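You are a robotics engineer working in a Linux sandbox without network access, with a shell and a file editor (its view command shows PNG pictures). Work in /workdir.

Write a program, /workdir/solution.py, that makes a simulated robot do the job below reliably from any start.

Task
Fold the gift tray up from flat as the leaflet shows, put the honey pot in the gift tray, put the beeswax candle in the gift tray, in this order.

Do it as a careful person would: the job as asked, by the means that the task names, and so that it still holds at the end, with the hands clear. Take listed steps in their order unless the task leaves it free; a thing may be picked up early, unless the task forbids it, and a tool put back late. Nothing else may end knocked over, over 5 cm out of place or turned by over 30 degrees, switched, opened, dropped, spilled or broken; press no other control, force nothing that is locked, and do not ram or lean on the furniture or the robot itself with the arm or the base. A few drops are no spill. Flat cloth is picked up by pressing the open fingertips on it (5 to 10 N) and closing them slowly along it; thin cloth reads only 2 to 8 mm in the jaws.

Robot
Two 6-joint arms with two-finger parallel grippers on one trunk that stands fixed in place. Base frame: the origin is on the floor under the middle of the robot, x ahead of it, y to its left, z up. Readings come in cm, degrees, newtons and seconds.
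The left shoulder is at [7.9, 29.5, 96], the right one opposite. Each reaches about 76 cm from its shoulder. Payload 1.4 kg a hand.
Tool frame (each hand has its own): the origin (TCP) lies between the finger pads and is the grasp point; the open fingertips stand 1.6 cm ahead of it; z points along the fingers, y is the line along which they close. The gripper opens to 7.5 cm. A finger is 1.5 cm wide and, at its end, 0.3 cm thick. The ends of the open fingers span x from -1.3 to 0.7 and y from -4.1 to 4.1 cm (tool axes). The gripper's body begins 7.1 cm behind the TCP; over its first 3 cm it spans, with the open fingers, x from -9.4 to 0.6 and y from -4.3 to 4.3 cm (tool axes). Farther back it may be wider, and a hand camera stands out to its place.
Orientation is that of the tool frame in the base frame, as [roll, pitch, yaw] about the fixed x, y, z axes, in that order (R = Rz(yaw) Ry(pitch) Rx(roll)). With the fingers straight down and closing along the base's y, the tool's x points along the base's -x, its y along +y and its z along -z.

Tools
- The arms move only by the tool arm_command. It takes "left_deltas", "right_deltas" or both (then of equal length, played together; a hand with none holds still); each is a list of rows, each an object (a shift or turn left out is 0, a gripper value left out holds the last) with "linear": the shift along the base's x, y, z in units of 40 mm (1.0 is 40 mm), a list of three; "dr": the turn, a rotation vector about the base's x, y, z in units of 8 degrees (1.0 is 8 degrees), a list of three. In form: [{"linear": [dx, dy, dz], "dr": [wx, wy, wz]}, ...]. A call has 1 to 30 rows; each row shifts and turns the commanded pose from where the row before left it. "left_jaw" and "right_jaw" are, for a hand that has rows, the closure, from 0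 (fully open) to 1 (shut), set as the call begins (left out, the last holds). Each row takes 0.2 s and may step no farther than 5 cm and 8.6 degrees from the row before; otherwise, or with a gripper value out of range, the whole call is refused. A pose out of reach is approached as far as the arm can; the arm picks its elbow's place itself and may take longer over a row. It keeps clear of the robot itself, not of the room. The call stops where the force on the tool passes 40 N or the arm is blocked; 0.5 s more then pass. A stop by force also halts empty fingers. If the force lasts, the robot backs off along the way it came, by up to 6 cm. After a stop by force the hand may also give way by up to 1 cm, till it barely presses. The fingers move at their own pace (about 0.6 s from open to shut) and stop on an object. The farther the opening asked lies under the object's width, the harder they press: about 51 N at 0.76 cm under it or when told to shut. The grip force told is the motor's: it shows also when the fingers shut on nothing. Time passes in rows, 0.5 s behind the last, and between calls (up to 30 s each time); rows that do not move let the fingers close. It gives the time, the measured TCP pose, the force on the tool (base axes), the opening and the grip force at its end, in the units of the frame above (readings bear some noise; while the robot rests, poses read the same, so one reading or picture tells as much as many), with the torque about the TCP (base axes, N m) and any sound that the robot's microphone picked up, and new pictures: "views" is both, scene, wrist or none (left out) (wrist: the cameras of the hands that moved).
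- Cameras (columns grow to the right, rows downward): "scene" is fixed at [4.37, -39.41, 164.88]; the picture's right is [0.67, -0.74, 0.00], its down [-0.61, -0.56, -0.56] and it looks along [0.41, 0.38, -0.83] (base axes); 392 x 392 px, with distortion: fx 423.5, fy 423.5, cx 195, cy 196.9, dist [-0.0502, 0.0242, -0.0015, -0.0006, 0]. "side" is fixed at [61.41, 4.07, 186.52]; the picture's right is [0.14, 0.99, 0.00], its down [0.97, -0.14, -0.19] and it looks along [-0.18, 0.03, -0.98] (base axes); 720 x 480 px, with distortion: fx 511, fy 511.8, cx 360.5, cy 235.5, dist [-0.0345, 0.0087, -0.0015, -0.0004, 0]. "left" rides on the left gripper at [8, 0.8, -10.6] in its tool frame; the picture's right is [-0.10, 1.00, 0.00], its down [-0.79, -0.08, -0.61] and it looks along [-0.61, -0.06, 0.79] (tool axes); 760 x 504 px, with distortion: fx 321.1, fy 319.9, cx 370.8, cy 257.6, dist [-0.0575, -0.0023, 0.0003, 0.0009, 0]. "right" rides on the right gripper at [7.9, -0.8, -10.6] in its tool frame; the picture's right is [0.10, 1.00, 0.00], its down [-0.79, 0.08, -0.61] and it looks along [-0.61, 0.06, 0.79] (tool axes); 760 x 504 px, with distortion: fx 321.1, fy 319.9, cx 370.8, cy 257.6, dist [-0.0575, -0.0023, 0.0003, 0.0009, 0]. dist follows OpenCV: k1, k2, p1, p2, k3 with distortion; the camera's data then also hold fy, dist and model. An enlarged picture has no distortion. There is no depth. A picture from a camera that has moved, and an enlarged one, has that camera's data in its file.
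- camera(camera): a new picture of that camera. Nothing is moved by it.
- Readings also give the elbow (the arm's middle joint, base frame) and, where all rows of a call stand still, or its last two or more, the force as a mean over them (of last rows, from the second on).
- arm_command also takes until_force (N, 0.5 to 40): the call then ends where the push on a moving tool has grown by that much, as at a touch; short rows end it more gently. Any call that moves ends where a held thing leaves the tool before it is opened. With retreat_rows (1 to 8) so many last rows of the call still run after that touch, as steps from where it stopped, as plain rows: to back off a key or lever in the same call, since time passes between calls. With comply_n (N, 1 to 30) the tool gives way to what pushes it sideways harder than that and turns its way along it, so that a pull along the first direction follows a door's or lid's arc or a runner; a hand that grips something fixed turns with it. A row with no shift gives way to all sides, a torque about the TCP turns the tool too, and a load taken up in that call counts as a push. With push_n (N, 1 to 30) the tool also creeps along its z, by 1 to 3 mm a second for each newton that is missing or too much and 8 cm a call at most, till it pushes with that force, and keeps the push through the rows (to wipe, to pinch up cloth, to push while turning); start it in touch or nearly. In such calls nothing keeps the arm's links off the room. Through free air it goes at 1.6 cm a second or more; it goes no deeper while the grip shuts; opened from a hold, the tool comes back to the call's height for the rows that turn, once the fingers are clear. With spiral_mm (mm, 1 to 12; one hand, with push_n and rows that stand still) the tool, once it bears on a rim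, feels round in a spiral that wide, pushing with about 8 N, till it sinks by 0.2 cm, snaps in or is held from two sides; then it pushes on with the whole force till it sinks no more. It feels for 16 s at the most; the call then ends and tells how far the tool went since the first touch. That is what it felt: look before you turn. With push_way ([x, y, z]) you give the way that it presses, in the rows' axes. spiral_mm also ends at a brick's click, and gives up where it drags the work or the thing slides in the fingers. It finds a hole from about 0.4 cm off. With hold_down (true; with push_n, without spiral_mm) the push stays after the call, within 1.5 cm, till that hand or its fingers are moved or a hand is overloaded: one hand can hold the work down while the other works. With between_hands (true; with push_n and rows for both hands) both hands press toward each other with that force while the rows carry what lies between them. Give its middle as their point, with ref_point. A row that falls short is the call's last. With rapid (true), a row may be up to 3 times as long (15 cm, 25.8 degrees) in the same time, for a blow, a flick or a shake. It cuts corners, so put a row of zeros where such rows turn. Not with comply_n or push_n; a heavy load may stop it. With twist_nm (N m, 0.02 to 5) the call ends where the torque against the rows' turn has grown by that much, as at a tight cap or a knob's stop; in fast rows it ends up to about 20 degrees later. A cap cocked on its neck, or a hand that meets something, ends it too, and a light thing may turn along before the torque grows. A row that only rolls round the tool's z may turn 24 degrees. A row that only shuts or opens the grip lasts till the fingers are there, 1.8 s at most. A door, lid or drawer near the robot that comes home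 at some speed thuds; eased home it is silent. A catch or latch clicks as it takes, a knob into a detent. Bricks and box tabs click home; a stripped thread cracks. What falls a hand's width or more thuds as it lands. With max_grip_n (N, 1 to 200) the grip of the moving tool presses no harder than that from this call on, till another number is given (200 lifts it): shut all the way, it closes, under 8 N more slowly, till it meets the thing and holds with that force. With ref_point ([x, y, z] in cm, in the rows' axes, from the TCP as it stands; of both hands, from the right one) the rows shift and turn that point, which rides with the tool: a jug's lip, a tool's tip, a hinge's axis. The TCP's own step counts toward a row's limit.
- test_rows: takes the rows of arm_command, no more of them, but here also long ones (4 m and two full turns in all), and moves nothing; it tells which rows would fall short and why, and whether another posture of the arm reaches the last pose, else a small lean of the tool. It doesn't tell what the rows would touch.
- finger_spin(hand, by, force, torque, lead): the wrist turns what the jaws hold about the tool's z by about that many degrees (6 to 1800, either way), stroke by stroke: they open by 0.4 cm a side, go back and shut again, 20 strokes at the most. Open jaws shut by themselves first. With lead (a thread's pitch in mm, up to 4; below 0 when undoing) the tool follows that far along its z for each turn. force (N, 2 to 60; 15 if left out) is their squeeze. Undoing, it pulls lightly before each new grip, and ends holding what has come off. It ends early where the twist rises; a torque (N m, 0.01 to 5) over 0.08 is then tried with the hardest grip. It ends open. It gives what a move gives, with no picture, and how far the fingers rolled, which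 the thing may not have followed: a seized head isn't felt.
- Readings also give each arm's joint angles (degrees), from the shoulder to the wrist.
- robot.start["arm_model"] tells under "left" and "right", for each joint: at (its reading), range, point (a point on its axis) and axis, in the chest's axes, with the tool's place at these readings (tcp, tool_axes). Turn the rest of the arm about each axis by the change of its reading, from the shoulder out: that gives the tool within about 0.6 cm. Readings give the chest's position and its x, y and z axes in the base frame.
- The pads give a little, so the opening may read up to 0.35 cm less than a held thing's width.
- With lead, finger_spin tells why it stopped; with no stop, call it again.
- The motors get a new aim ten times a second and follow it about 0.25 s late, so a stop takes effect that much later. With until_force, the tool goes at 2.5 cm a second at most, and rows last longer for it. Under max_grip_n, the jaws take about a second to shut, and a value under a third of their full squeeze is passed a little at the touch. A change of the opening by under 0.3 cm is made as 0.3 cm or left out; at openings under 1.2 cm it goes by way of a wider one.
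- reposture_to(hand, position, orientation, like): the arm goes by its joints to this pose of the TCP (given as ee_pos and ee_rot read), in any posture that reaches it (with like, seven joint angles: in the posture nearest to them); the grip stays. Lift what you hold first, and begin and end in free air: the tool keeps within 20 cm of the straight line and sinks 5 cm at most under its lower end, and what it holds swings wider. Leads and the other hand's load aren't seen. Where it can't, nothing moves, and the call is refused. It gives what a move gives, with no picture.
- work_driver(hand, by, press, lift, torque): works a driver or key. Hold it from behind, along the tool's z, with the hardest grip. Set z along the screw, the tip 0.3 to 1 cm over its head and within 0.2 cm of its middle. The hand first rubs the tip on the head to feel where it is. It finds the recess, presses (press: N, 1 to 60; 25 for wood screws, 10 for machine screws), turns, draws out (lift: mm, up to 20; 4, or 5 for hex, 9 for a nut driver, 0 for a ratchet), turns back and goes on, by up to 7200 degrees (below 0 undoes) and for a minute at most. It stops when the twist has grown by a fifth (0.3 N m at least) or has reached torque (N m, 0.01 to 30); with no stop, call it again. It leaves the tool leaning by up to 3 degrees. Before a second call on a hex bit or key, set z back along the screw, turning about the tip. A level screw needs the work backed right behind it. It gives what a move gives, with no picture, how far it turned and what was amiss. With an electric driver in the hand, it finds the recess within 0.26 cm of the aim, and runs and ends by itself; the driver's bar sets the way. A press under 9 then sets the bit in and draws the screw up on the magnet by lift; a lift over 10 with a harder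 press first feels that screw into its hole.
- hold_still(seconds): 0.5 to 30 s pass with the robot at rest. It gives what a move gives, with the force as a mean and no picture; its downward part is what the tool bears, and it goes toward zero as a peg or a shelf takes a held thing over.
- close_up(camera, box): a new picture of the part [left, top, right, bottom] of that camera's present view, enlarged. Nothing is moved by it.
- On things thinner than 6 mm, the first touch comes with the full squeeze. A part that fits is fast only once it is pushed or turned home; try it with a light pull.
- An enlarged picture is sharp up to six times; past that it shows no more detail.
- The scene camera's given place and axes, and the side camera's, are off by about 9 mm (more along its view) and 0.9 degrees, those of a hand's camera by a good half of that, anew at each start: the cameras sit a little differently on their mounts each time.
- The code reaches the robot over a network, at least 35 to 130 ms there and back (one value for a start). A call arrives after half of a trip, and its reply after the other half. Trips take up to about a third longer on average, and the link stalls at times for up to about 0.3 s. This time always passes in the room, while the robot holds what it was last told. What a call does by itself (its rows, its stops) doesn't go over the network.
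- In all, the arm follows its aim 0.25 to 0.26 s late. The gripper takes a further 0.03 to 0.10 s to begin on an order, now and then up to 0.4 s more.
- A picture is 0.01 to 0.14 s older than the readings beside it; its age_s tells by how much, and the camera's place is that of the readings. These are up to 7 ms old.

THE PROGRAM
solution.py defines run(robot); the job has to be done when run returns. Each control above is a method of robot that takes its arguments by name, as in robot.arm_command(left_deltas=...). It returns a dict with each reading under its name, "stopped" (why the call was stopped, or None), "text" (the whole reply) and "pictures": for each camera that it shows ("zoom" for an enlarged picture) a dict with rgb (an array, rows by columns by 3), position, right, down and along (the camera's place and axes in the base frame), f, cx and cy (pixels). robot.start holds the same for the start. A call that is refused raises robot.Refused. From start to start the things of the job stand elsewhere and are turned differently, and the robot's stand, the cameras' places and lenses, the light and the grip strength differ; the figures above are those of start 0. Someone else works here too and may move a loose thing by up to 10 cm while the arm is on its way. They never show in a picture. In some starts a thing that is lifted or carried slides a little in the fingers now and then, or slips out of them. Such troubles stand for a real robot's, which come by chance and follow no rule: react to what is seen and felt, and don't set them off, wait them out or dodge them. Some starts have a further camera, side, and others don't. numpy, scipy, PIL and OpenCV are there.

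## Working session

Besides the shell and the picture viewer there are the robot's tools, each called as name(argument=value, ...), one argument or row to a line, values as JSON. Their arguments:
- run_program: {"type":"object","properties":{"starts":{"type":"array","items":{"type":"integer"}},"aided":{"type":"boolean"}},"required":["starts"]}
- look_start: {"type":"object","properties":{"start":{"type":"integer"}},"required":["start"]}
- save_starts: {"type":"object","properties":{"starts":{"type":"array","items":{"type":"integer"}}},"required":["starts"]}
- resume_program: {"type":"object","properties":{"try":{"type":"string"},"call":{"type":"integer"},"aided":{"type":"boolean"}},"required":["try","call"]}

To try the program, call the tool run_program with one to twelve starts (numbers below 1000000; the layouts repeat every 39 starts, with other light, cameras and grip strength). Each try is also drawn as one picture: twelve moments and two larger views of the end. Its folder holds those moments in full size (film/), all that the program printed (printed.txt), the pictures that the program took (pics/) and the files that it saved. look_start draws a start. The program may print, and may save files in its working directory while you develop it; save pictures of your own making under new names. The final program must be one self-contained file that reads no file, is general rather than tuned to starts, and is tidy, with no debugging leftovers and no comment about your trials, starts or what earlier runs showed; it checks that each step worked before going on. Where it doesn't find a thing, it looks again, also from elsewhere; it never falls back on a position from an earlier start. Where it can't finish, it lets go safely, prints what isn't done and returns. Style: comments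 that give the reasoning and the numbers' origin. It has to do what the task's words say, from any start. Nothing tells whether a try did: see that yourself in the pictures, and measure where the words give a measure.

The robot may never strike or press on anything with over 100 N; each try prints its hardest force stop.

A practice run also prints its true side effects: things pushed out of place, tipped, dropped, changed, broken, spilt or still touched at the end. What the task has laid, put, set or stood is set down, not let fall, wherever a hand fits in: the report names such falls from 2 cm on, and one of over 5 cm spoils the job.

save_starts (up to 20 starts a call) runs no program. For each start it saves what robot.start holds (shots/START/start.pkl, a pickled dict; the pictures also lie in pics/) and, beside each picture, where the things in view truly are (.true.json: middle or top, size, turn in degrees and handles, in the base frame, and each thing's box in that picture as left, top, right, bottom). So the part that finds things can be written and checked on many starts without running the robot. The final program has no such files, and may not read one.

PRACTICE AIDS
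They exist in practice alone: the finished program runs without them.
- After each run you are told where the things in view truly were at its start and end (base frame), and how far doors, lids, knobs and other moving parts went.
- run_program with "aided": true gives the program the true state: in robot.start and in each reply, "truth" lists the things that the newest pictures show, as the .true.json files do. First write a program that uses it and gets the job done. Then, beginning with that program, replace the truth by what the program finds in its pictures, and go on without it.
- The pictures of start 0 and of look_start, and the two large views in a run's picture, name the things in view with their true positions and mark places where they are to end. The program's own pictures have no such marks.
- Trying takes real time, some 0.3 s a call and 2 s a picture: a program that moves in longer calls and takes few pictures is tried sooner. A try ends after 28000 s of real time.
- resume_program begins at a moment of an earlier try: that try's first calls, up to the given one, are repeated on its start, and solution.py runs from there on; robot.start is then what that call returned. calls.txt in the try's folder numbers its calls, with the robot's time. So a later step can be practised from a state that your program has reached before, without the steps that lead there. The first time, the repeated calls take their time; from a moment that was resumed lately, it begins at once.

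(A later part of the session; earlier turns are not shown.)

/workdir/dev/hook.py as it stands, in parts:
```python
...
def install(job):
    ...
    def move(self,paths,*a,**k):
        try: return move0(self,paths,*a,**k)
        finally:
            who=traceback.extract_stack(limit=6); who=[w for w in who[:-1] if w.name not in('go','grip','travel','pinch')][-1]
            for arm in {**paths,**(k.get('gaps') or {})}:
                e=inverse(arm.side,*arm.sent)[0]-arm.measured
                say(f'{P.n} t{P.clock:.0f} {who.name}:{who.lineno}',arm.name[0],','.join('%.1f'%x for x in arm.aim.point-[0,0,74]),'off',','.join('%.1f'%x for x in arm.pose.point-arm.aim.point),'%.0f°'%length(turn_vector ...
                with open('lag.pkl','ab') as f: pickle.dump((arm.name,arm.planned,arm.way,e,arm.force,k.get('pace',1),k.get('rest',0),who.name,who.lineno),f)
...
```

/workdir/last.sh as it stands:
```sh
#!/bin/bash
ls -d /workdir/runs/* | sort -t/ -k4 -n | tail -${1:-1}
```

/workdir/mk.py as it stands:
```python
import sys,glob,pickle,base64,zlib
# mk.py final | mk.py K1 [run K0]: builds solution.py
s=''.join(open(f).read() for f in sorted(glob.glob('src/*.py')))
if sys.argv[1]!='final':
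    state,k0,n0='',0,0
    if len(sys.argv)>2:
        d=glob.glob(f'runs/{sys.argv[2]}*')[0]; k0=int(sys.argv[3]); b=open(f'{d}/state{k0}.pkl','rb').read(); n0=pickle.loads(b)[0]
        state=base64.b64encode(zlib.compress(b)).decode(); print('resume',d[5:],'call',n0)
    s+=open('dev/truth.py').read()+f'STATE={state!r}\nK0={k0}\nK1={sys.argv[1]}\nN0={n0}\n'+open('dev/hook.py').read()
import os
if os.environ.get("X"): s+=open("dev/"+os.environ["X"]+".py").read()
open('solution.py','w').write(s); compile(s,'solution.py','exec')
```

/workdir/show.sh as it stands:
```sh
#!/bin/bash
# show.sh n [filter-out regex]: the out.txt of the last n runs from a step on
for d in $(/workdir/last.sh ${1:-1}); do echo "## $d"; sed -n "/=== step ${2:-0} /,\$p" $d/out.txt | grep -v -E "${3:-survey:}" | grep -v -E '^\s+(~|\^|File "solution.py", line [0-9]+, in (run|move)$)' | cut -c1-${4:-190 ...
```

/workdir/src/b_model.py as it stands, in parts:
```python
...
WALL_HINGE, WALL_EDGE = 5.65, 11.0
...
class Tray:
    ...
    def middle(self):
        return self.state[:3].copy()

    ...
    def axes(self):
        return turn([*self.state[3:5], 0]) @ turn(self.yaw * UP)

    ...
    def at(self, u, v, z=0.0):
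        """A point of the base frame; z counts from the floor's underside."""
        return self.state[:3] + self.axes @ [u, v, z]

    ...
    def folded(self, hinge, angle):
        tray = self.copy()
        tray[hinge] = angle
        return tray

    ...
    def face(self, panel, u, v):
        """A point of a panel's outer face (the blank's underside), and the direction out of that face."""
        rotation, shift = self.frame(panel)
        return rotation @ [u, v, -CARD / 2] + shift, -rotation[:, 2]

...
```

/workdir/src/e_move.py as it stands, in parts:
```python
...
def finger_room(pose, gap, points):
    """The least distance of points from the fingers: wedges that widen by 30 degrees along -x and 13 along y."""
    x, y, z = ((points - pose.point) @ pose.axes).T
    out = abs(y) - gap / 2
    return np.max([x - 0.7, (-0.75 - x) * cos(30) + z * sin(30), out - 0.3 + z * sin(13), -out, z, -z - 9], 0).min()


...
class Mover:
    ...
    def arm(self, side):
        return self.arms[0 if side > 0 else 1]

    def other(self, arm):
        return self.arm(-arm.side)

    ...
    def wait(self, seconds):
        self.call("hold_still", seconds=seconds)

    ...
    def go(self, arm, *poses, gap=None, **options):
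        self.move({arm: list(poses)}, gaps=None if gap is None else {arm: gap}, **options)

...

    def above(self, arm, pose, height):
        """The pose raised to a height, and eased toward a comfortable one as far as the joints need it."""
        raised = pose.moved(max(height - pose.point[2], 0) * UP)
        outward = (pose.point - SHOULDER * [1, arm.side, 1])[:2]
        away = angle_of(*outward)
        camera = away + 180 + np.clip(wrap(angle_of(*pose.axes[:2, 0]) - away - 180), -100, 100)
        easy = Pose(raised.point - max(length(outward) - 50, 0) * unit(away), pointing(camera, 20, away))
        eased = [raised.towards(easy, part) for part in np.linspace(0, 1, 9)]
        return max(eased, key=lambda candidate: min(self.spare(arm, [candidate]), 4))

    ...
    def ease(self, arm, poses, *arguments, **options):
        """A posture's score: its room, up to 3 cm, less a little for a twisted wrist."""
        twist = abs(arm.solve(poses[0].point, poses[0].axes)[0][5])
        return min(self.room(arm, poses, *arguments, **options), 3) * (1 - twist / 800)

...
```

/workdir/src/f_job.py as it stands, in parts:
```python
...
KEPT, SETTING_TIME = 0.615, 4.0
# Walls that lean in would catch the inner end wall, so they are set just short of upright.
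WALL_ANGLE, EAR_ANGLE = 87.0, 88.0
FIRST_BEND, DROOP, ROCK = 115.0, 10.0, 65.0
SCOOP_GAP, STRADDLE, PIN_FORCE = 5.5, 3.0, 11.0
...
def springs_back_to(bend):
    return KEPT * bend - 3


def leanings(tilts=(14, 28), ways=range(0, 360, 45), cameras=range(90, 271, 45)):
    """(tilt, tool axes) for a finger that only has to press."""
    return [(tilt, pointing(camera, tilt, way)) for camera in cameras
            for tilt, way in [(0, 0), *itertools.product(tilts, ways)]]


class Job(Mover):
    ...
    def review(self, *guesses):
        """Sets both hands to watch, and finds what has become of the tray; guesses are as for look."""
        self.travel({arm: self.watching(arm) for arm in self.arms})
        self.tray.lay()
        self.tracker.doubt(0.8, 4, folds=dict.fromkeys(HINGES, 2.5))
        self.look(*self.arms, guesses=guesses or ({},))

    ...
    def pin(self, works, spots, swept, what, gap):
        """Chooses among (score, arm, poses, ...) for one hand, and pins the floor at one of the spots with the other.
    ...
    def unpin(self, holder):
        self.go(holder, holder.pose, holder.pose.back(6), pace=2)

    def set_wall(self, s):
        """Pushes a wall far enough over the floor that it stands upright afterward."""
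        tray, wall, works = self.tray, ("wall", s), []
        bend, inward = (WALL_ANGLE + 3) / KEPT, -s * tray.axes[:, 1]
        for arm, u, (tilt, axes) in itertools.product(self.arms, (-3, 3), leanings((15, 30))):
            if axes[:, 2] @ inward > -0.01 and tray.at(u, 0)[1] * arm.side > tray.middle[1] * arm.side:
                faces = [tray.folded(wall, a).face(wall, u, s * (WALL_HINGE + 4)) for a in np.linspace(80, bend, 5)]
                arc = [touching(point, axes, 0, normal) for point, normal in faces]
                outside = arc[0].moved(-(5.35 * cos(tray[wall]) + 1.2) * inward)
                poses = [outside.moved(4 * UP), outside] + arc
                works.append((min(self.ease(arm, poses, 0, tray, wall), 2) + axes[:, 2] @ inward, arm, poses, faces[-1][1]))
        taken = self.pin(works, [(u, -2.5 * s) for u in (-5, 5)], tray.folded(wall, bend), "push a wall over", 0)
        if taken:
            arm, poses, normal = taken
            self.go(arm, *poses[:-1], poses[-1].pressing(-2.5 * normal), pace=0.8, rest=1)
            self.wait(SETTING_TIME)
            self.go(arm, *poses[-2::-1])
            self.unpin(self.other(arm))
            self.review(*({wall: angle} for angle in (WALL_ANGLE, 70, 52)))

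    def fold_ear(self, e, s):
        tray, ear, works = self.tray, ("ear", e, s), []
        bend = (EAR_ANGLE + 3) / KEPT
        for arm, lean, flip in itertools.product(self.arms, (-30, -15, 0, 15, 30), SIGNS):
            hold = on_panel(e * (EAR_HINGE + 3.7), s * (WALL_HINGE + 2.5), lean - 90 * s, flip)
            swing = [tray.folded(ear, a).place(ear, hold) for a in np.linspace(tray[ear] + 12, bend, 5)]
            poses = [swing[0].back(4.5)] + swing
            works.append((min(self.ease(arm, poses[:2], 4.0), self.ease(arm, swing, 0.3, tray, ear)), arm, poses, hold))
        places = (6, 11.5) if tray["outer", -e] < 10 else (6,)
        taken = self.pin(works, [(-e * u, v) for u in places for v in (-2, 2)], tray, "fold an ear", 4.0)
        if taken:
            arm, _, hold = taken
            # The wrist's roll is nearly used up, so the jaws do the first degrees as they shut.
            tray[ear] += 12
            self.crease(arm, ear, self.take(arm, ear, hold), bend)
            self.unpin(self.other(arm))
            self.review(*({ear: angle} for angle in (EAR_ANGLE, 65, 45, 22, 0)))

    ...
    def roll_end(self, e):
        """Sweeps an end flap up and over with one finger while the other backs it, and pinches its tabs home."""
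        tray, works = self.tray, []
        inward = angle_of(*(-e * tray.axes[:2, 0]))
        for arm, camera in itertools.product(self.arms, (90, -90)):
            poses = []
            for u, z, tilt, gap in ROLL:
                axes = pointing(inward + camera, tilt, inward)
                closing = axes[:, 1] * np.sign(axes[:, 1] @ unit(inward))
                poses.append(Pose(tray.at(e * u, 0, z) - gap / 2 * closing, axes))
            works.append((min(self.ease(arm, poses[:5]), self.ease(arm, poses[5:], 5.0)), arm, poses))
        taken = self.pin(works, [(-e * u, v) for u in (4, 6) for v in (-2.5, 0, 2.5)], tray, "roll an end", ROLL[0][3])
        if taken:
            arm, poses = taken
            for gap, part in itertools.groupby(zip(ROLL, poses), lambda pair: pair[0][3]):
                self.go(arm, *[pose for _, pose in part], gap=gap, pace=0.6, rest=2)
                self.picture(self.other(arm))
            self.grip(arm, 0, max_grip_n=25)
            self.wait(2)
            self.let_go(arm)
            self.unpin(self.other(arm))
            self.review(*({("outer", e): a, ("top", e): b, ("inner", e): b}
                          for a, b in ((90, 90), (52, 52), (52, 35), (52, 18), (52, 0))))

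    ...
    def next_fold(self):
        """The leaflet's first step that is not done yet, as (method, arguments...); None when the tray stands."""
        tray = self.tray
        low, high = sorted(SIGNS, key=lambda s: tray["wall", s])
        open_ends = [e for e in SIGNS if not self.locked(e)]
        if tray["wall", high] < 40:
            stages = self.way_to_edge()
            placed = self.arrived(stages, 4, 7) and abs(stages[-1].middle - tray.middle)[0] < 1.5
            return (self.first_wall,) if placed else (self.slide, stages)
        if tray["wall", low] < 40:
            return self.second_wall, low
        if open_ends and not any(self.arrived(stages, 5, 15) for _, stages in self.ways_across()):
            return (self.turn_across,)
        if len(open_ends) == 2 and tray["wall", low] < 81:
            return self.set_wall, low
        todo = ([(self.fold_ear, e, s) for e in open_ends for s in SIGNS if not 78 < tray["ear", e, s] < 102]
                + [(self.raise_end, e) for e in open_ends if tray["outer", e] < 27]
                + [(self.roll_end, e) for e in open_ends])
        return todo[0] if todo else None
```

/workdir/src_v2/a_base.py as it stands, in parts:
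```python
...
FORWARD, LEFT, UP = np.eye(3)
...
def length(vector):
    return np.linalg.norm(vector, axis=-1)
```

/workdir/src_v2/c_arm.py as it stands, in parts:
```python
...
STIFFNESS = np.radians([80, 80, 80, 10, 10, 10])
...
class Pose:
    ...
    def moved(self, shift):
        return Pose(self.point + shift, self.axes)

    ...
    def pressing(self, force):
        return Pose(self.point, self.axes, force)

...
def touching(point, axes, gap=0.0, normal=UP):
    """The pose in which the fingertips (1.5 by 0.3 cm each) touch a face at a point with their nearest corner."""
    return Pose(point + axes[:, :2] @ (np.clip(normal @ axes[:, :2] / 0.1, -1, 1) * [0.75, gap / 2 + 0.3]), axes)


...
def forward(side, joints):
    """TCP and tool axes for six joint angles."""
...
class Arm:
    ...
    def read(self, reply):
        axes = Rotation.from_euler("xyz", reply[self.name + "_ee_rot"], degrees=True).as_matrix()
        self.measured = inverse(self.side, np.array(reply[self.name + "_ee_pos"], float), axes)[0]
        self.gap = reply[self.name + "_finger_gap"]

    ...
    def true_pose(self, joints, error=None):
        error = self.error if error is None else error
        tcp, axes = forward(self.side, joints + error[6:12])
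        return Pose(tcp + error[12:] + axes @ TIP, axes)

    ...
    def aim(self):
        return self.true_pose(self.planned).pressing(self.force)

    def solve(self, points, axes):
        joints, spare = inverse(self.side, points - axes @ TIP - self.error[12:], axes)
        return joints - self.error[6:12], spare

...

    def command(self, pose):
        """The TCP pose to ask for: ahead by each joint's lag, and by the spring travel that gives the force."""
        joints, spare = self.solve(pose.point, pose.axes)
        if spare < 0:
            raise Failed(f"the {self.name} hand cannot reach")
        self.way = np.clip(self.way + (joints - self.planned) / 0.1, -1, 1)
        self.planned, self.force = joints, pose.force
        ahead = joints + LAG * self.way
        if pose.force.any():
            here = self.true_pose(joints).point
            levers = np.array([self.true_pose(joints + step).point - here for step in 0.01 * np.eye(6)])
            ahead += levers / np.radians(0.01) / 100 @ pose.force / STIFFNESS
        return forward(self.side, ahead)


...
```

View /workdir/runs/031_start3/film.png

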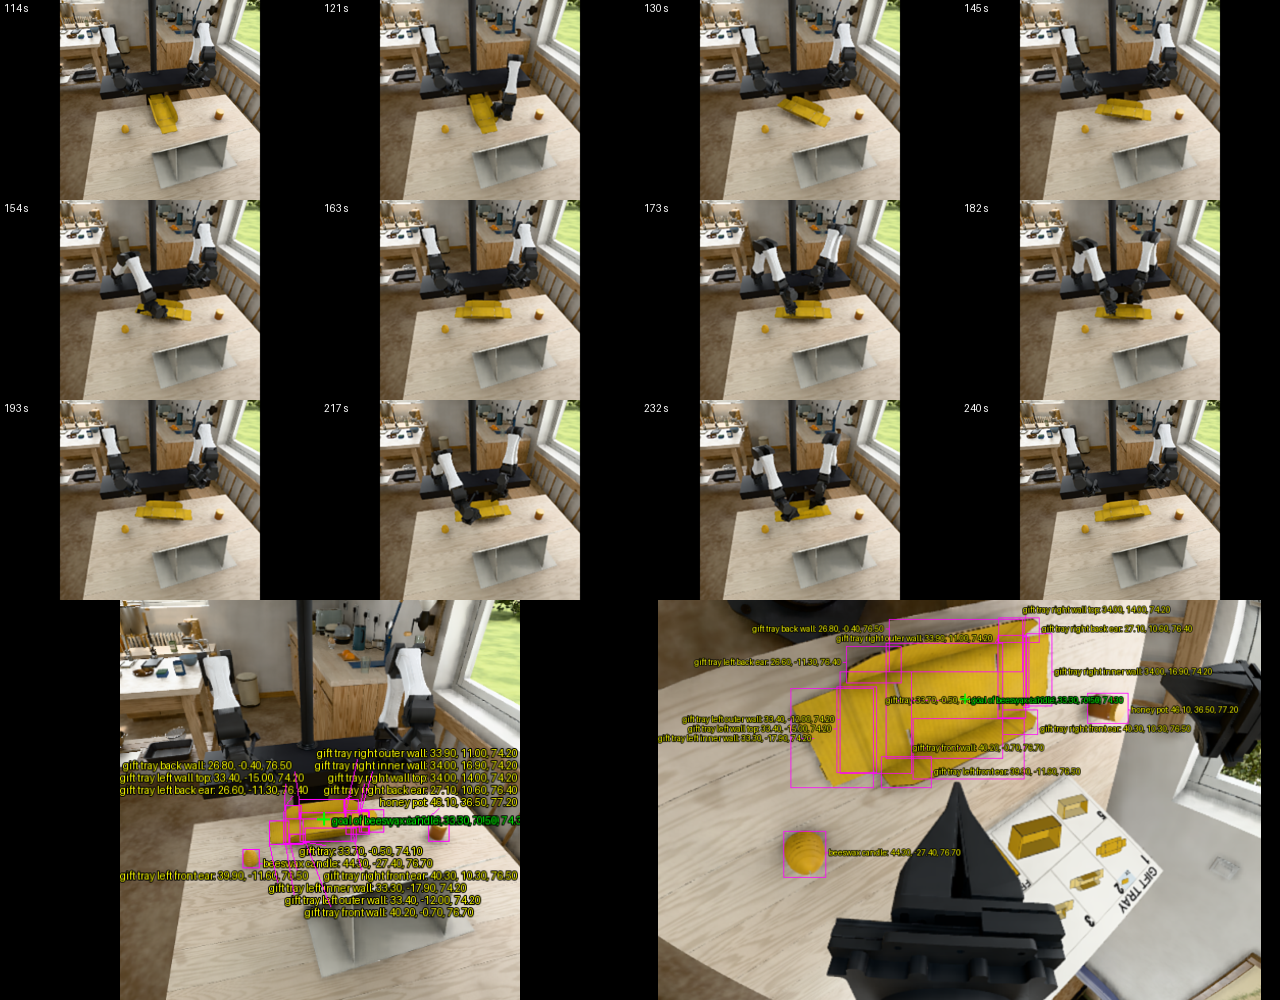

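```bash
cd /workdir && python3 - <<'E'
import re
p='src/c_arm.py'; s=open(p).read()
old=s[s.index("        if pose.force.any():\n            here"):s.index("        return forward(self.side, ahead)")]
s=s.replace(old,"""        if pose.force.any():
            ahead += self.levers(joints) @ pose.force / STIFFNESS
""")
s=s.replace('''    def command(self, pose):''','''    def levers(self, joints):
        """The torque (N m) on each joint for a newton along each axis at the fingertips."""
        points = np.array([self.true_pose(joints + step).point for step in 0.01 * np.eye(6)])
        return (points - self.true_pose(joints).point) / np.radians(0.01) / 100

    def wanting(self):
        """The further force that would bend the joints' springs by as much as the fingertips trail their aim."""
        levers = self.levers(self.planned)
        return np.linalg.solve(100 * levers.T / np.degrees(STIFFNESS) @ levers, self.aim.point - self.pose.point)

    def command(self, pose):''')
open(p,'w').write(s)
p='src/e_move.py'; s=open(p).read()
s=s.replace('''    def above(self, arm, pose, height):''','''    def insist(self, arm, poses, limit=7.0, **options):
        """Goes from pose to pose against the card, pressing with whatever it takes to keep up, up to a limit."""
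        for pose in poses:
            force = arm.force + 0.8 * arm.wanting()
            self.go(arm, pose.pressing(force * limit / max(length(force), limit)), rest=1, **options)

    def above(self, arm, pose, height):''')
open(p,'w').write(s)
p='src/f_job.py'; s=open(p).read()
s=s.replace('''np.linspace(80, bend, 5)]
                arc''','''np.linspace(80, bend, 8)]
                arc''')
s=s.replace('''+ axes[:, 2] @ inward, arm, poses, faces[-1][1]))''','''+ axes[:, 2] @ inward, arm, poses))''')
old=s[s.index("            arm, poses, normal = taken"):s.index("            self.go(arm, *poses[-2::-1])\n            self.unpin")]
s=s.replace(old,'''            arm, poses = taken
            self.go(arm, *poses[:3], pace=0.8, rest=1)
            self.insist(arm, poses[3:] + poses[-1:] * 5)
''')
s=s.replace("self.go(arm, *poses[-2::-1])\n            self.unpin","self.go(arm, *poses[-3::-2], poses[0])\n            self.unpin")
open(p,'w').write(s)
E
sed -i "s/not in('go','grip','travel','pinch')/not in('go','grip','travel','pinch')/" dev/hook.py
python3 mk.py 10 031_start3 7
```

```text
resume 031_start3 call 133
```

```bash
cd /workdir && python3 mk.py 13 031_start3 9
```

```text
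resume 031_start3 call 160
```

resume_program(
  try="031_start3",
  call=160,
  aided=true,
)

```text
start 3: the program ran to its end; ended at 281 s after 51 calls; force stops 0; side effects: none; picture: runs/032_start3/film.png
truly, at the start (base frame, cm): gift tray middle [39.7, -2.0, 74.1], turned 68.0 degrees; honey pot middle [46.1, 36.5, 77.2], turned -99.0 degrees; gift tray inside top [39.3, -1.9, 74.3], turned 68.0 degrees; beeswax candle middle [44.3, -27.4, 76.7], turned -88.0 degrees; gift tray right back ear middle [36.1, 11.2, 74.1], turned to -0.0 degrees (shut 90.0, open 0.0); gift tray back wall middle [32.0, 1.0, 74.1], turned to -0.0 degrees (shut 90.0, open 0.0); gift tray right outer wall middle [43.9, 8.7, 74.1], turned to 0.0 degrees (shut 90.0, open 0.0); gift tray right wall top middle [45.0, 11.4, 74.1], turned to -0.0 degrees (shut 90.0, open 0.0); gift tray right inner wall middle [46.1, 14.2, 74.1], turned to -0.0 degrees (shut 90.0, open 0.0); gift tray right front ear middle [51.3, 5.1, 74.1], turned to -0.0 degrees (shut 90.0, open 0.0); gift tray left back ear middle [28.0, -9.2, 74.1], turned to 0.0 degrees (shut 90.0, open 0.0); gift tray front wall middle [47.4, -5.1, 74.1], turned to -0.0 degrees (shut 90.0, open 0.0); gift tray left outer wall middle [35.4, -12.7, 74.1], turned to 0.0 degrees (shut 90.0, open 0.0); gift tray left wall top middle [34.3, -15.5, 74.1], turned to -0.0 degrees (shut 90.0, open 0.0); gift tray left front ear middle [43.2, -15.2, 74.1], turned to -0.0 degrees (shut 90.0, open 0.0); gift tray left inner wall middle [33.2, -18.2, 74.1], turned to -0.0 degrees (shut 90.0, open 0.0)
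truly, at the end (base frame, cm): gift tray middle [37.6, 0.1, 74.1], turned 103.0 degrees; honey pot middle [46.1, 36.5, 77.2], turned -99.0 degrees; gift tray inside top [37.2, 0.1, 74.3], turned 103.0 degrees; beeswax candle middle [44.3, -27.4, 76.7], turned -88.0 degrees; gift tray left back ear middle [32.6, -12.2, 75.7], turned to 0.6 degrees (shut 90.0, open 0.0); gift tray right front ear middle [41.2, 12.2, 76.6], turned to -0.9 degrees (shut 90.0, open 0.0); gift tray right back ear middle [27.8, 9.2, 75.7], turned to 0.5 degrees (shut 90.0, open 0.0); gift tray right wall top middle [34.4, 14.3, 74.2], turned to -0.0 degrees (shut 90.0, open 0.0); gift tray right inner wall middle [33.8, 17.1, 74.2], turned to 0.0 degrees (shut 90.0, open 0.0); gift tray right outer wall middle [35.1, 11.4, 74.2], turned to 0.5 degrees (shut 90.0, open 0.0); gift tray left wall top middle [40.8, -14.0, 74.2], turned to 0.2 degrees (shut 90.0, open 0.0); gift tray left outer wall middle [40.2, -11.1, 74.2], turned to 0.5 degrees (shut 90.0, open 0.0); gift tray left inner wall middle [41.5, -16.8, 74.2], turned to -0.0 degrees (shut 90.0, open 0.0); gift tray back wall middle [30.1, -1.6, 75.8], turned to 38.6 degrees (shut 90.0, open 0.0); gift tray left front ear middle [46.1, -9.2, 76.6], turned to -0.9 degrees (shut 90.0, open 0.0); gift tray front wall middle [43.6, 1.5, 76.8], turned to 79.0 degrees (shut 90.0, open 0.0)
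truly, parts that move: gift tray right back ear turns from 90 (shut) to 0 (open) degrees: -0 at the start, -0 to 0.5 on the way, 0.5 at the end; gift tray back wall turns from 90 (shut) to 0 (open) degrees: -0 at the start, -0 to 107.8 on the way, 38.6 at the end; gift tray right outer wall turns from 90 (shut) to 0 (open) degrees: 0 at the start, 0 to 1.1 on the way, 0.5 at the end; gift tray right wall top turns from 90 (shut) to 0 (open) degrees: -0 at the start, -0 to -0 on the way, -0 at the end; gift tray right inner wall turns from 90 (shut) to 0 (open) degrees: -0 at the start, -0 to -0 on the way, 0 at the end; gift tray right front ear turns from 90 (shut) to 0 (open) degrees: -0 at the start, -5.3 to 0.9 on the way, -0.9 at the end; gift tray left back ear turns from 90 (shut) to 0 (open) degrees: 0 at the start, 0 to 0.6 on the way, 0.6 at the end; gift tray front wall turns from 90 (shut) to 0 (open) degrees: -0 at the start, -0 to 137.4 on the way, 79 at the end
FAILED in step 11 no posture was found to tip the blank up
```

```bash
cd /workdir && ./show.sh 1 9 'withdraw|review:|let_go|test' 170
```

```text
## /workdir/runs/032_start3
=== step 9 call 160 t213
>>> set_wall [-1]
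   choose push a wall over 1284 best 2.8 took 2.8 [] r cam139 tilt30 way90 l cam-135 tilt28 way-45
162 t217 pin:1295 r 46.1,-3.3,7.9 off -0.3,-0.0,-0.0 0° gap 0.0
162 t217 pin:1295 l 30.6,6.8,5.7 off -0.7,0.3,-0.4 1° gap 0.0
164 fit1 l ok 115/118 m2 (34.9,-0.0,-0.0) y89.8 W61/60 E0/0/1/0 O-1/1/0/1/0/1 | T (33.7,-0.5,0.0) y89.0 W62/62 E0/1/1/1 O0/0/0/1/0/0
164 fit2 r ok 96/100 m2 (34.9,-0.0,-0.0) y89.8 W61/60 E0/0/1/0 O-1/1/0/1/0/1
165 t219 press:835 l 32.6,4.8,1.2 off -0.1,0.2,-0.1 1° gap 0.0
166 t222 press:836 l 32.6,4.8,0.4 off -0.5,0.8,-0.3 2° gap 0.0 F [  0.   0. -11.]
167 fit3 r ok 98/100 m0 (34.8,-0.0,-0.0) y89.9 W61/60 E0/0/1/0 O-1/1/0/1/0/0
168 t226 set_wall:1321 r 42.1,-3.3,3.9 off 0.4,-0.3,-0.2 1° gap 0.0
169 t226 insist:842 r 41.4,-3.3,4.0 off 0.5,-0.3,-0.2 1° gap 0.0 F [-1.  1.  0.]
170 t227 insist:842 r 40.8,-3.3,4.0 off 0.2,-0.3,-0.1 1° gap 0.0 F [-1.  1.  1.]
171 t228 insist:842 r 40.1,-3.3,3.8 off 0.6,0.1,0.1 1° gap 0.0 F [-1.  2.  1.]
172 t229 insist:842 r 39.5,-3.3,3.6 off 0.6,0.2,0.2 2° gap 0.0 F [-2.  1.  1.]
173 t230 insist:842 r 38.9,-3.3,3.3 off 0.6,0.2,0.3 2° gap 0.0 F [-3.  1.  1.]
174 t231 insist:842 r 38.4,-3.3,2.8 off 0.5,0.2,0.4 1° gap 0.0 F [-3.  1.  1.]
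175 t232 insist:842 r 38.0,-3.3,2.3 off 0.4,0.1,0.5 1° gap 0.0 F [-4.  1. -0.]
176 t233 insist:842 r 38.0,-3.3,2.3 off 0.3,0.2,0.4 1° gap 0.0 F [-4.  2. -2.]
177 t234 insist:842 r 38.0,-3.3,2.3 off 0.3,0.2,0.4 1° gap 0.0 F [-4.  2. -3.]
178 t235 insist:842 r 38.0,-3.3,2.3 off 0.3,0.1,0.4 1° gap 0.0 F [-4.  3. -4.]
179 t236 insist:842 r 38.0,-3.3,2.3 off 0.2,0.1,0.3 1° gap 0.0 F [-4.  3. -5.]
180 t237 insist:842 r 38.0,-3.3,2.3 off 0.2,0.1,0.3 1° gap 0.0 F [-4.  3. -5.]
181 t241 set_wall:1323 r 46.0,-3.3,7.9 off 0.1,0.1,-0.6 1° gap 0.0
182 t242 unpin:1305 l 30.3,7.3,5.5 off 0.6,-0.5,0.3 2° gap 0.0
185 fit4 l ok 249/251 m3 (35.0,-0.0,-0.0) y89.8 W61/77 E0/1/0/-1 O-1/1/0/0/0/0 | T (33.7,-0.5,0.0) y89.0 W62/79 E0/1/-1/-1
185 fit5 r ok 248/252 m4 (34.9,-0.0,-0.0) y89.6 W61/77 E0/0/-1/-1 O0/1/0/0/0/1
185 fit6 l ok 249/251 m2 (35.0,-0.0,-0.0) y89.8 W61/77 E0/1/0/-1 O-1/1/0/0/0/0
185 fit7 r ok 248/252 m4 (34.9,-0.0,-0.0) y89.6 W61/77 E0/0/-1/-1 O0/1/0/0/0/0
185 fit8 l ok 249/251 m12 (35.0,-0.0,-0.0) y89.8 W61/77 E0/1/0/-1 O-1/1/0/1/0/0
185 fit9 r ok 249/252 m4 (34.9,-0.0,-0.0) y89.6 W61/77 E0/0/-1/-1 O0/1/0/0/0/0
<<< (34.9,-0.0,-0.0) y89.6 W61/77 E0/0/-1/-1 O0/1/0/0/0/1 | T (33.7,-0.5,0.0) y89.0 W62/79 E0/1/-1/-1
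=== step 10 call 185 t245
>>> set_wall [1]
   choose push a wall over 1122 best 3.1 took 3.1 [] r cam135 tilt30 way45 l cam-176 tilt28 way-45
188 t250 pin:1295 r 23.9,-2.6,7.9 off -0.3,-0.5,-0.4 1° gap 0.0
188 t250 pin:1295 l 36.2,6.7,5.9 off -0.3,0.1,-0.1 1° gap 0.0
190 fit10 l ok 196/244 m5 (34.9,-0.1,-0.0) y89.6 W61/77 E0/0/-1/-1
190 fit11 r ok 179/196 m11 (34.9,-0.0,0.0) y89.6 W61/77 E0/0/-1/-2 O0/1/-1/0/0/1
191 t252 press:835 l 38.1,4.7,1.4 off -0.2,0.3,-0.1 1° gap 0.0
192 t256 press:836 l 38.1,4.7,0.6 off -0.4,0.7,-0.3 2° gap 0.0 F [  0.   0. -11.]
193 fit12 r ok 171/186 m4 (34.9,0.1,0.0) y89.8 W62/77 E0/0/-1/-2 O0/1/-1/-1/0/1
194 t259 set_wall:1321 r 27.7,-2.6,3.9 off -1.8,-0.2,-0.1 4° gap 0.0
195 t261 insist:842 r 28.4,-2.6,4.0 off -3.1,-0.1,-0.6 7° gap 0.0 F [ 3.  3. -5.]
196 t262 insist:842 r 29.0,-2.6,4.0 off -3.7,-0.1,-0.5 8° gap 0.0 F [ 4.  3. -5.]
197 t263 insist:842 r 29.7,-2.6,3.9 off -4.3,-0.2,-0.9 9° gap 0.0 F [ 4.  3. -5.]
198 t264 insist:842 r 30.3,-2.6,3.6 off -3.9,-0.7,-1.2 8° gap 0.0 F [ 5.  2. -5.]
199 t265 insist:842 r 30.9,-2.6,3.3 off -3.7,-1.0,-1.4 8° gap 0.0 F [ 5.  2. -4.]
200 t266 insist:842 r 31.5,-2.5,2.9 off -3.8,-1.4,-1.7 8° gap 0.0 F [ 5.  3. -4.]
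201 t267 insist:842 r 32.1,-2.2,2.6 off -3.7,-1.9,-2.0 8° gap 0.0 F [ 5.  3. -4.]
202 t268 insist:842 r 32.1,-2.2,2.6 off -3.6,-1.9,-2.0 8° gap 0.0 F [ 5.  3. -4.]
203 t269 insist:842 r 32.1,-2.2,2.6 off -3.6,-1.9,-2.0 8° gap 0.0 F [ 5.  4. -3.]
204 t270 insist:842 r 32.1,-2.2,2.6 off -3.5,-1.9,-2.0 8° gap 0.0 F [ 5.  4. -3.]
205 t271 insist:842 r 32.1,-2.2,2.6 off -3.5,-1.9,-2.0 8° gap 0.0 F [ 5.  4. -3.]
206 t272 insist:842 r 32.1,-2.2,2.6 off -3.4,-1.9,-2.0 8° gap 0.0 F [ 5.  4. -3.]
207 t276 set_wall:1323 r 23.9,-2.5,7.9 off 0.3,0.4,0.5 1° gap 0.0
208 t277 unpin:1305 l 37.1,7.9,5.7 off 0.7,-0.1,0.1 1° gap 0.0
211 fit13 l BAD 77/179 m23 (34.9,0.1,0.0) y89.8 W87/77 E0/0/-1/-2 O0/1/-1/-1/0/1 | T (37.6,0.1,0.0) y103.0 W39/79 E0/1/-1/-1
211 fit14 r BAD 124/246 m30 (34.9,0.1,0.0) y89.8 W87/77 E0/0/-1/-2 O0/1/-1/-1/0/1
211 fit15 l ok 247/248 m53 (38.6,0.6,-0.0) y103.2 W37/77 E0/1/-1/-2 O0/1/-1/0/1/1
211 fit16 r ok 240/254 m4 (38.7,0.6,-0.0) y103.4 W37/77 E0/0/-1/-2 O0/2/0/0/0/1
211 fit17 l ok 247/248 m40 (38.6,0.6,-0.0) y103.3 W37/77 E0/1/-1/-2 O0/1/-1/0/1/1
211 fit18 r ok 240/254 m4 (38.8,0.6,-0.0) y103.4 W37/77 E0/0/-1/-2 O0/2/0/0/0/1
<<< (38.7,0.6,-0.0) y103.4 W37/77 E0/0/-1/-2 O0/2/0/0/0/1 | T (37.6,0.1,0.0) y103.0 W39/79 E0/1/-1/-1
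=== step 11 call 211 t281
>>> second_wall [1]
Traceback (most recent call last):
  File "solution.py", line 1221, in second_wall
    paths, hand, hold = self.choose(options, "tip the blank up")
  File "solution.py", line 1493, in choose
    options=list(options); r=choose0(self,options,what,*a,**k); sc=[o[0] for o in options if o[1] is r[0]]
  File "solution.py", line 928, in choose
    raise Failed(f"no posture was found to {what}")
<run_path>.Failed: no posture was found to tip the blank up
```

```bash
cd /workdir && python3 - <<'E'
p='src/c_arm.py'; s=open(p).read()
a=s.index("    def levers(self, joints):"); b=s.index("    def command(self, pose):")
s=s[:a]+s[b:]
s=s.replace("""            ahead += self.levers(joints) @ pose.force / STIFFNESS
""","""            here = self.true_pose(joints).point
            levers = np.array([self.true_pose(joints + step).point - here for step in 0.01 * np.eye(6)])
            ahead += levers / np.radians(0.01) / 100 @ pose.force / STIFFNESS
""")
open(p,'w').write(s)
p='src/e_move.py'; s=open(p).read()
s=s.replace("            force = arm.force + 0.8 * arm.wanting()\n","""            # In its softest direction an arm gives 1 cm to 1.3 N.
            force = arm.force + 1.3 * (arm.aim.point - arm.pose.point)
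""")
open(p,'w').write(s)
p='src/f_job.py'; s=open(p).read()
a=s.index("    def set_wall(self, s):"); b=s.index("    def fold_ear(")
s=s[:a]+'''    def set_wall(self, s):
        """Pushes a wall as far over the floor as it goes, so that it stands nearly upright afterward."""
        tray, wall, works = self.tray, ("wall", s), []
        inward = -s * tray.axes[:, 1]
        top = np.array([tray.face(wall, u, s * WALL_EDGE)[0] for u in np.arange(-6, 6, 0.3)])
        for arm, u, (tilt, axes) in itertools.product(self.arms, (-3, 3), leanings((20, 35))):
            if axes[:, 2] @ inward > -0.01 and tray.at(u, 0)[1] * arm.side > tray.middle[1] * arm.side:
                faces = [tray.folded(wall, a).face(wall, u, s * (WALL_HINGE + 4))
                         for a in np.linspace(tray[wall], WALL_BEND, 9)]
                arc = [touching(point, axes, 0, normal) for point, normal in faces]
                poses = [arc[0].moved(5 * UP - 2.5 * inward), arc[0].moved(-2.5 * inward)] + arc
                # A flank that overhangs the wall's top edge would jam on it.
                flank = min(finger_room(arc[0], 0, top) + 0.5, 0.3)
                room = min(self.ease(arm, poses, 0, tray, wall), 2)
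                works.append((min(room + axes[:, 2] @ inward, 3 * room, 1.5 + 4 * flank), arm, poses))
        taken = self.pin(works, [(u, -2.5 * s) for u in (-5, 5)], tray.folded(wall, WALL_BEND), "push a wall over", 0)
        if taken:
            arm, poses = taken
            self.go(arm, *poses[:3], pace=0.8, rest=1)
            self.insist(arm, poses[3:] + poses[-1:] * 3)
            self.wait(SETTING_TIME)
            self.go(arm, *poses[-3::-2], poses[0])
            self.unpin(self.other(arm))
            self.review(*({wall: angle} for angle in (springs_back_to(WALL_BEND), 65, 45)))

'''+s[b:]
s=s.replace('''# Walls that lean in would catch the inner end wall, so they are set just short of upright.
WALL_ANGLE, EAR_ANGLE = 87.0, 88.0
''','''# At 137 degrees a long wall's ears come down on the end flaps, and it goes no farther.
WALL_BEND, EAR_ANGLE = 140.0, 88.0
''').replace('tray["wall", low] < 81','tray["wall", low] < 73')
open(p,'w').write(s)
E
python3 mk.py 13 032_start3 10
```

```text
resume 032_start3 call 185
```

resume_program(
  try="032_start3",
  call=185,
  aided=true,
)

```text
start 3: the program ran to its end; ended at 356 s after 68 calls; force stops 0; side effects: none; picture: runs/033_start3/film.png
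truly, at the start (base frame, cm): gift tray middle [39.7, -2.0, 74.1], turned 68.0 degrees; honey pot middle [46.1, 36.5, 77.2], turned -99.0 degrees; gift tray inside top [39.3, -1.9, 74.3], turned 68.0 degrees; beeswax candle middle [44.3, -27.4, 76.7], turned -88.0 degrees; gift tray right back ear middle [36.1, 11.2, 74.1], turned to -0.0 degrees (shut 90.0, open 0.0); gift tray back wall middle [32.0, 1.0, 74.1], turned to -0.0 degrees (shut 90.0, open 0.0); gift tray right outer wall middle [43.9, 8.7, 74.1], turned to 0.0 degrees (shut 90.0, open 0.0); gift tray right wall top middle [45.0, 11.4, 74.1], turned to -0.0 degrees (shut 90.0, open 0.0); gift tray right inner wall middle [46.1, 14.2, 74.1], turned to -0.0 degrees (shut 90.0, open 0.0); gift tray right front ear middle [51.3, 5.1, 74.1], turned to -0.0 degrees (shut 90.0, open 0.0); gift tray left back ear middle [28.0, -9.2, 74.1], turned to 0.0 degrees (shut 90.0, open 0.0); gift tray front wall middle [47.4, -5.1, 74.1], turned to -0.0 degrees (shut 90.0, open 0.0); gift tray left outer wall middle [35.4, -12.7, 74.1], turned to 0.0 degrees (shut 90.0, open 0.0); gift tray left wall top middle [34.3, -15.5, 74.1], turned to -0.0 degrees (shut 90.0, open 0.0); gift tray left front ear middle [43.2, -15.2, 74.1], turned to -0.0 degrees (shut 90.0, open 0.0); gift tray left inner wall middle [33.2, -18.2, 74.1], turned to -0.0 degrees (shut 90.0, open 0.0)
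truly, at the end (base frame, cm): gift tray middle [33.9, -0.3, 74.2], turned 87.0 degrees; honey pot middle [46.1, 36.5, 77.2], turned -99.0 degrees; gift tray inside top [33.5, -0.3, 74.3], turned 87.0 degrees; beeswax candle middle [44.3, -27.4, 76.7], turned -88.0 degrees; gift tray right back ear middle [30.7, 8.5, 77.1], turned to 85.8 degrees (shut 90.0, open 0.0); gift tray left back ear middle [27.2, -11.0, 76.6], turned to -1.2 degrees (shut 90.0, open 0.0); gift tray left front ear middle [39.5, -11.6, 76.6], turned to -0.9 degrees (shut 90.0, open 0.0); gift tray right front ear middle [40.6, 10.3, 76.6], turned to -0.9 degrees (shut 90.0, open 0.0); gift tray left wall top middle [33.2, -14.8, 74.2], turned to 0.4 degrees (shut 90.0, open 0.0); gift tray right wall top middle [34.6, 14.2, 74.2], turned to -0.0 degrees (shut 90.0, open 0.0); gift tray left inner wall middle [33.0, -17.7, 74.2], turned to -0.0 degrees (shut 90.0, open 0.0); gift tray right inner wall middle [34.7, 17.1, 74.2], turned to -0.0 degrees (shut 90.0, open 0.0); gift tray left outer wall middle [33.3, -11.8, 74.1], turned to -0.0 degrees (shut 90.0, open 0.0); gift tray right outer wall middle [34.4, 11.2, 74.2], turned to 0.0 degrees (shut 90.0, open 0.0); gift tray back wall middle [27.8, 0.0, 76.8], turned to 80.0 degrees (shut 90.0, open 0.0); gift tray front wall middle [40.0, -0.6, 76.8], turned to 79.1 degrees (shut 90.0, open 0.0)
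truly, parts that move: gift tray right back ear turns from 90 (shut) to 0 (open) degrees: -0 at the start, -2 to 147.9 on the way, 85.8 at the end; gift tray back wall turns from 90 (shut) to 0 (open) degrees: -0 at the start, -0 to 135.4 on the way, 80 at the end; gift tray right outer wall turns from 90 (shut) to 0 (open) degrees: 0 at the start, 0 to 0.1 on the way, 0 at the end; gift tray right wall top turns from 90 (shut) to 0 (open) degrees: -0 at the start, -0 to -0 on the way, -0 at the end; gift tray right inner wall turns from 90 (shut) to 0 (open) degrees: -0 at the start, -0 to -0 on the way, -0 at the end; gift tray right front ear turns from 90 (shut) to 0 (open) degrees: -0 at the start, -5.3 to 0.9 on the way, -0.9 at the end; gift tray left back ear turns from 90 (shut) to 0 (open) degrees: 0 at the start, -2 to 0.6 on the way, -1.2 at the end; gift tray front wall turns from 90 (shut) to 0 (open) degrees: -0 at the start, -0 to 137.4 on the way, 79.1 at the end
reached the end of step 12
```

```bash
cd /workdir && ./show.sh 1 9 'withdraw|review:|let_go|test' 170
```

```text
## /workdir/runs/033_start3
```

```bash
cd /workdir && ./show.sh 1 10 'withdraw|review:|let_go|test' 170
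```

```text
## /workdir/runs/033_start3
=== step 10 call 185 t245
>>> set_wall [1]
   choose push a wall over 1122 best 2.8 took 2.8 [] l cam-141 tilt35 way-90 r cam176 tilt28 way45
187 t250 pin:1288 l 24.0,2.8,8.7 off -0.5,0.1,-0.1 1° gap 0.0
187 t250 pin:1288 r 36.1,-6.8,5.9 off -0.3,-0.3,-0.3 1° gap 0.0
189 fit1 l ok 88/92 m1 (34.9,-0.1,-0.0) y89.6 W61/77 E0/0/-1/-2 O-1/1/0/0/0/0 | T (33.7,-0.5,0.0) y89.0 W62/79 E0/1/-1/-1
189 fit2 r ok 200/245 m5 (34.9,-0.0,-0.0) y89.7 W61/77 E0/0/-1/-2 O-1/1/0/0/0/0
190 t252 press:827 r 38.1,-4.8,1.4 off -0.1,-0.2,-0.0 0° gap 0.0
191 t255 press:828 r 38.1,-4.8,0.6 off -0.3,-0.8,-0.2 2° gap 0.0 F [  0.   0. -11.]
192 fit3 l ok 69/84 m0 (34.9,-0.1,-0.0) y89.6 W61/77 E0/0/-1/-2 O-1/1/0/0/0/0
193 t258 set_wall:1318 l 26.4,2.7,3.7 off -1.4,0.0,0.3 3° gap 0.0
194 t260 insist:835 l 27.1,2.7,4.1 off -0.3,-0.2,0.4 1° gap 0.0 F [ 2. -0. -0.]
195 t261 insist:835 l 27.7,2.7,4.3 off -0.0,-0.2,0.1 1° gap 0.0 F [ 2.  0. -1.]
196 t262 insist:835 l 28.4,2.7,4.3 off 0.0,-0.1,-0.1 1° gap 0.0 F [ 2.  0. -1.]
197 t263 insist:835 l 29.1,2.7,4.3 off -0.0,-0.0,-0.2 0° gap 0.0 F [ 2.  1. -1.]
198 t264 insist:835 l 29.8,2.7,4.1 off -0.1,-0.0,-0.2 0° gap 0.0 F [ 2.  1. -1.]
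199 t264 insist:835 l 30.4,2.7,3.9 off -0.2,-0.0,-0.1 0° gap 0.0 F [ 2.  1. -1.]
200 t266 insist:835 l 31.0,2.7,3.5 off 0.0,0.0,-0.0 0° gap 0.0 F [ 3.  1. -0.]
201 t266 insist:835 l 31.5,2.7,3.0 off -0.1,0.0,0.1 0° gap 0.0 F [ 3.  1. -0.]
202 t267 insist:835 l 31.5,2.7,3.0 off -0.1,0.0,0.1 0° gap 0.0 F [ 3.  1. -0.]
203 t268 insist:835 l 31.5,2.7,3.0 off -0.1,0.0,0.1 0° gap 0.0 F [ 3.  1. -1.]
204 t269 insist:835 l 31.5,2.7,3.0 off -0.0,0.0,0.0 0° gap 0.0 F [ 3.  1. -1.]
206 t277 set_wall:1321 l 23.9,2.7,8.7 off 0.1,-0.1,0.0 0° gap 0.0
207 t279 unpin:1298 r 35.9,-7.3,5.8 off 0.0,0.4,0.2 1° gap 0.0
210 fit4 l ok 173/174 m1 (35.2,0.1,-0.0) y88.2 W83/77 E0/0/-1/-1 O-1/1/0/0/0/1 | T (33.9,-0.4,0.0) y87.0 W73/79 E-1/-1/-1/-1
210 fit5 r ok 180/199 m2 (35.2,0.1,-0.0) y88.1 W83/77 E0/0/-1/-2 O0/1/0/0/0/1
210 fit6 l ok 217/223 m3 (35.2,0.1,-0.0) y88.2 W72/77 E-2/-1/-1/-1 O-1/1/0/0/0/1
210 fit7 r ok 228/236 m2 (35.2,0.1,-0.0) y88.0 W72/77 E-2/-3/-1/-2 O0/1/0/0/0/1
210 fit8 l ok 180/253 m3 (35.2,0.1,-0.0) y88.2 W52/77 E1/2/-1/-2 O-1/1/0/0/0/1
210 fit9 r ok 230/238 m12 (35.2,0.1,-0.0) y88.0 W72/77 E-1/-3/-1/-2 O0/1/0/0/0/1
<<< (35.2,0.1,-0.0) y88.0 W72/77 E-2/-3/-1/-2 O0/1/0/0/0/1 | T (33.9,-0.4,0.0) y87.0 W73/79 E-1/-1/-1/-1
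=== step 11 call 210 t283
>>> set_wall [1]
   choose push a wall over 1104 best 2.7 took 2.7 [] l cam-135 tilt20 way-45 r cam176 tilt28 way45
212 t288 pin:1288 l 25.0,3.1,8.8 off -0.3,0.2,-0.3 1° gap 0.0
212 t288 pin:1288 r 36.2,-6.7,5.9 off -0.6,-0.3,-0.1 1° gap 0.0
214 fit10 l ok 171/183 m6 (35.1,0.0,-0.0) y88.1 W73/77 E-2/-2/-1/-2 O-1/1/0/0/0/1
214 fit11 r ok 199/232 m6 (35.2,0.1,-0.0) y88.2 W73/77 E-1/-2/-1/-2 O0/1/0/0/0/0
215 t290 press:827 r 38.2,-4.7,1.5 off -0.2,-0.2,-0.1 0° gap 0.0
216 t294 press:828 r 38.2,-4.7,0.7 off -0.5,-0.8,-0.2 2° gap 0.0 F [  0.   0. -11.]
217 fit12 l ok 155/164 m2 (35.2,0.0,0.0) y88.2 W73/77 E-1/-2/-1/-2 O0/1/0/0/0/0
218 t297 set_wall:1318 l 27.6,2.9,3.8 off -0.4,0.4,-0.2 1° gap 0.0
219 t298 insist:835 l 28.1,2.9,4.0 off -0.1,-0.0,0.0 0° gap 0.0 F [ 1. -0.  0.]
220 t299 insist:835 l 28.7,2.9,4.0 off -0.0,-0.0,-0.0 0° gap 0.0 F [ 1. -0.  0.]
221 t300 insist:835 l 29.3,2.9,4.0 off -0.2,-0.0,0.0 0° gap 0.0 F [ 1. -0.  0.]
222 t301 insist:835 l 29.9,2.9,3.9 off -0.2,0.0,0.0 0° gap 0.0 F [ 1. -0.  0.]
223 t302 insist:835 l 30.5,2.8,3.8 off -0.3,0.0,0.0 0° gap 0.0 F [ 1. -0.  0.]
224 t303 insist:835 l 31.0,2.8,3.5 off -0.4,-0.3,0.2 1° gap 0.0 F [ 2. -0.  0.]
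225 t304 insist:835 l 31.5,2.8,3.1 off -0.3,-0.2,0.1 1° gap 0.0 F [ 2. -0. -0.]
226 t305 insist:835 l 31.9,2.8,2.7 off -0.2,-0.2,0.2 1° gap 0.0 F [ 3.  0. -0.]
227 t306 insist:835 l 31.9,2.8,2.7 off -0.2,-0.2,0.1 1° gap 0.0 F [ 3.  1. -0.]
228 t306 insist:835 l 31.9,2.8,2.7 off -0.2,-0.2,0.1 1° gap 0.0 F [ 3.  1. -1.]
229 t308 insist:835 l 31.9,2.8,2.7 off -0.1,-0.2,0.1 1° gap 0.0 F [ 3.  1. -1.]
231 t316 set_wall:1321 l 25.1,3.0,8.8 off 0.2,-0.1,0.1 0° gap 0.0
232 t317 unpin:1298 r 35.8,-7.3,5.8 off 0.1,0.5,0.2 1° gap 0.0
235 fit13 l ok 184/185 m1 (35.2,0.1,-0.0) y87.9 W83/77 E-1/-2/0/-1 O-1/1/0/0/0/1 | T (34.0,-0.4,0.0) y87.0 W80/79 E-1/-1/-1/-1
235 fit14 r ok 193/199 m1 (35.2,0.1,-0.0) y87.8 W83/77 E-1/-2/-1/-1 O0/1/0/0/0/1
235 fit15 l ok 177/245 m2 (35.2,0.1,-0.0) y87.9 W67/77 E0/-2/-1/-1 O-1/0/0/0/0/1
235 fit16 r ok 181/210 m3 (35.3,0.1,-0.0) y87.8 W74/77 E-1/-2/-1/-1 O0/1/0/0/0/0
235 fit17 l ok 178/255 m1 (35.2,0.1,-0.0) y87.8 W45/77 E-1/-2/0/-1 O-1/0/0/0/0/1
235 fit18 r ok 177/255 m2 (35.3,0.1,-0.0) y87.8 W45/77 E-1/-2/-1/-1 O0/1/0/0/0/0
<<< (35.2,0.1,-0.0) y87.8 W83/77 E-1/-2/-1/-1 O0/1/0/0/0/1 | T (34.0,-0.4,0.0) y87.0 W80/79 E-1/-1/-1/-1
=== step 12 call 235 t321
>>> fold_ear [1, 1]
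   choose fold an ear 921 best 2.8 took 2.8 [] l cam121 tilt13 way93 r cam180 tilt28 way90
237 t327 pin:1288 l 30.2,13.6,7.0 off -0.3,0.1,-0.2 1° gap 4.0
237 t327 pin:1288 r 36.8,-14.0,5.7 off -0.5,-0.1,-0.0 1° gap 0.0
239 fit19 l ok 96/126 m5 (35.2,0.1,-0.0) y87.7 W90/77 E-1/-2/-1/-1 O0/1/0/0/0/1
239 fit20 r ok 140/167 m2 (35.2,0.1,-0.0) y87.7 W90/77 E-1/-2/-1/-2 O0/1/0/0/0/0
240 t329 press:827 r 36.8,-11.2,1.2 off -0.2,-0.1,0.0 0° gap 0.0
241 t332 press:828 r 36.8,-11.2,0.4 off -0.5,-0.7,-0.2 2° gap 0.0 F [  0.   0. -11.]
242 fit21 l ok 91/121 m2 (35.2,0.1,-0.0) y87.3 W90/77 E-1/-2/-1/-2 O0/1/0/0/0/0 | T (34.0,-0.4,0.1) y87.0 W80/79 E-1/-1/-1/-1
243 t334 take:1199 l 30.8,12.5,2.6 off -0.4,0.2,-0.1 1° gap 4.0
244 t336 take:1200 l 30.8,12.5,2.6 off -0.3,0.1,-0.1 1° gap 0.2
245 t342 swing:1103 l 31.8,5.6,2.6 off -0.2,-0.1,0.3 1° gap 0.2
247 t349 swing:1103 l 33.7,8.8,2.6 off -0.1,0.1,0.2 1° gap 0.2
250 t354 unpin:1298 r 36.4,-14.5,5.6 off 0.3,0.2,-0.1 1° gap 0.0
253 fit22 l ok 188/197 m1 (35.2,0.2,-0.0) y88.4 W89/77 E85/-2/0/-1 O0/0/-1/1/0/0 | T (33.9,-0.3,0.1) y87.0 W80/79 E86/-1/-1/-1
253 fit23 r ok 201/206 m5 (35.2,0.2,-0.0) y88.2 W85/77 E84/-2/-1/-1 O0/0/-1/0/0/0
253 fit24 l ok 187/196 m6 (35.2,0.2,-0.0) y88.4 W89/77 E83/-2/0/-1 O0/0/-1/0/0/1
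253 fit25 r ok 200/203 m4 (35.2,0.2,-0.0) y88.2 W86/77 E82/-2/-1/-1 O0/0/-1/0/0/1
253 fit26 l ok 177/198 m1 (35.2,0.2,-0.0) y88.4 W90/77 E45/-2/0/-1 O0/0/-1/0/0/1
253 fit27 r ok 192/199 m3 (35.2,0.2,-0.0) y88.2 W90/77 E51/-2/-1/-1 O0/1/0/0/0/1
253 fit28 l ok 177/198 m1 (35.2,0.2,-0.0) y88.4 W90/77 E22/-2/0/-1 O0/0/-1/0/0/1
253 fit29 r ok 189/198 m2 (35.2,0.2,-0.0) y88.2 W90/77 E22/-2/-1/-1 O0/0/-1/0/0/0
253 fit30 l ok 176/188 m1 (35.2,0.2,-0.0) y88.4 W90/77 E0/-2/0/-1 O0/0/-1/0/0/1
253 fit31 r ok 182/190 m2 (35.2,0.2,-0.0) y88.2 W90/77 E0/-2/-1/-1 O0/0/-1/0/0/1
<<< (35.2,0.2,-0.0) y88.2 W85/77 E84/-2/-1/-1 O0/0/-1/0/0/0 | T (33.9,-0.3,0.1) y87.0 W80/79 E86/-1/-1/-1
=== step 13 call 253 t356
```

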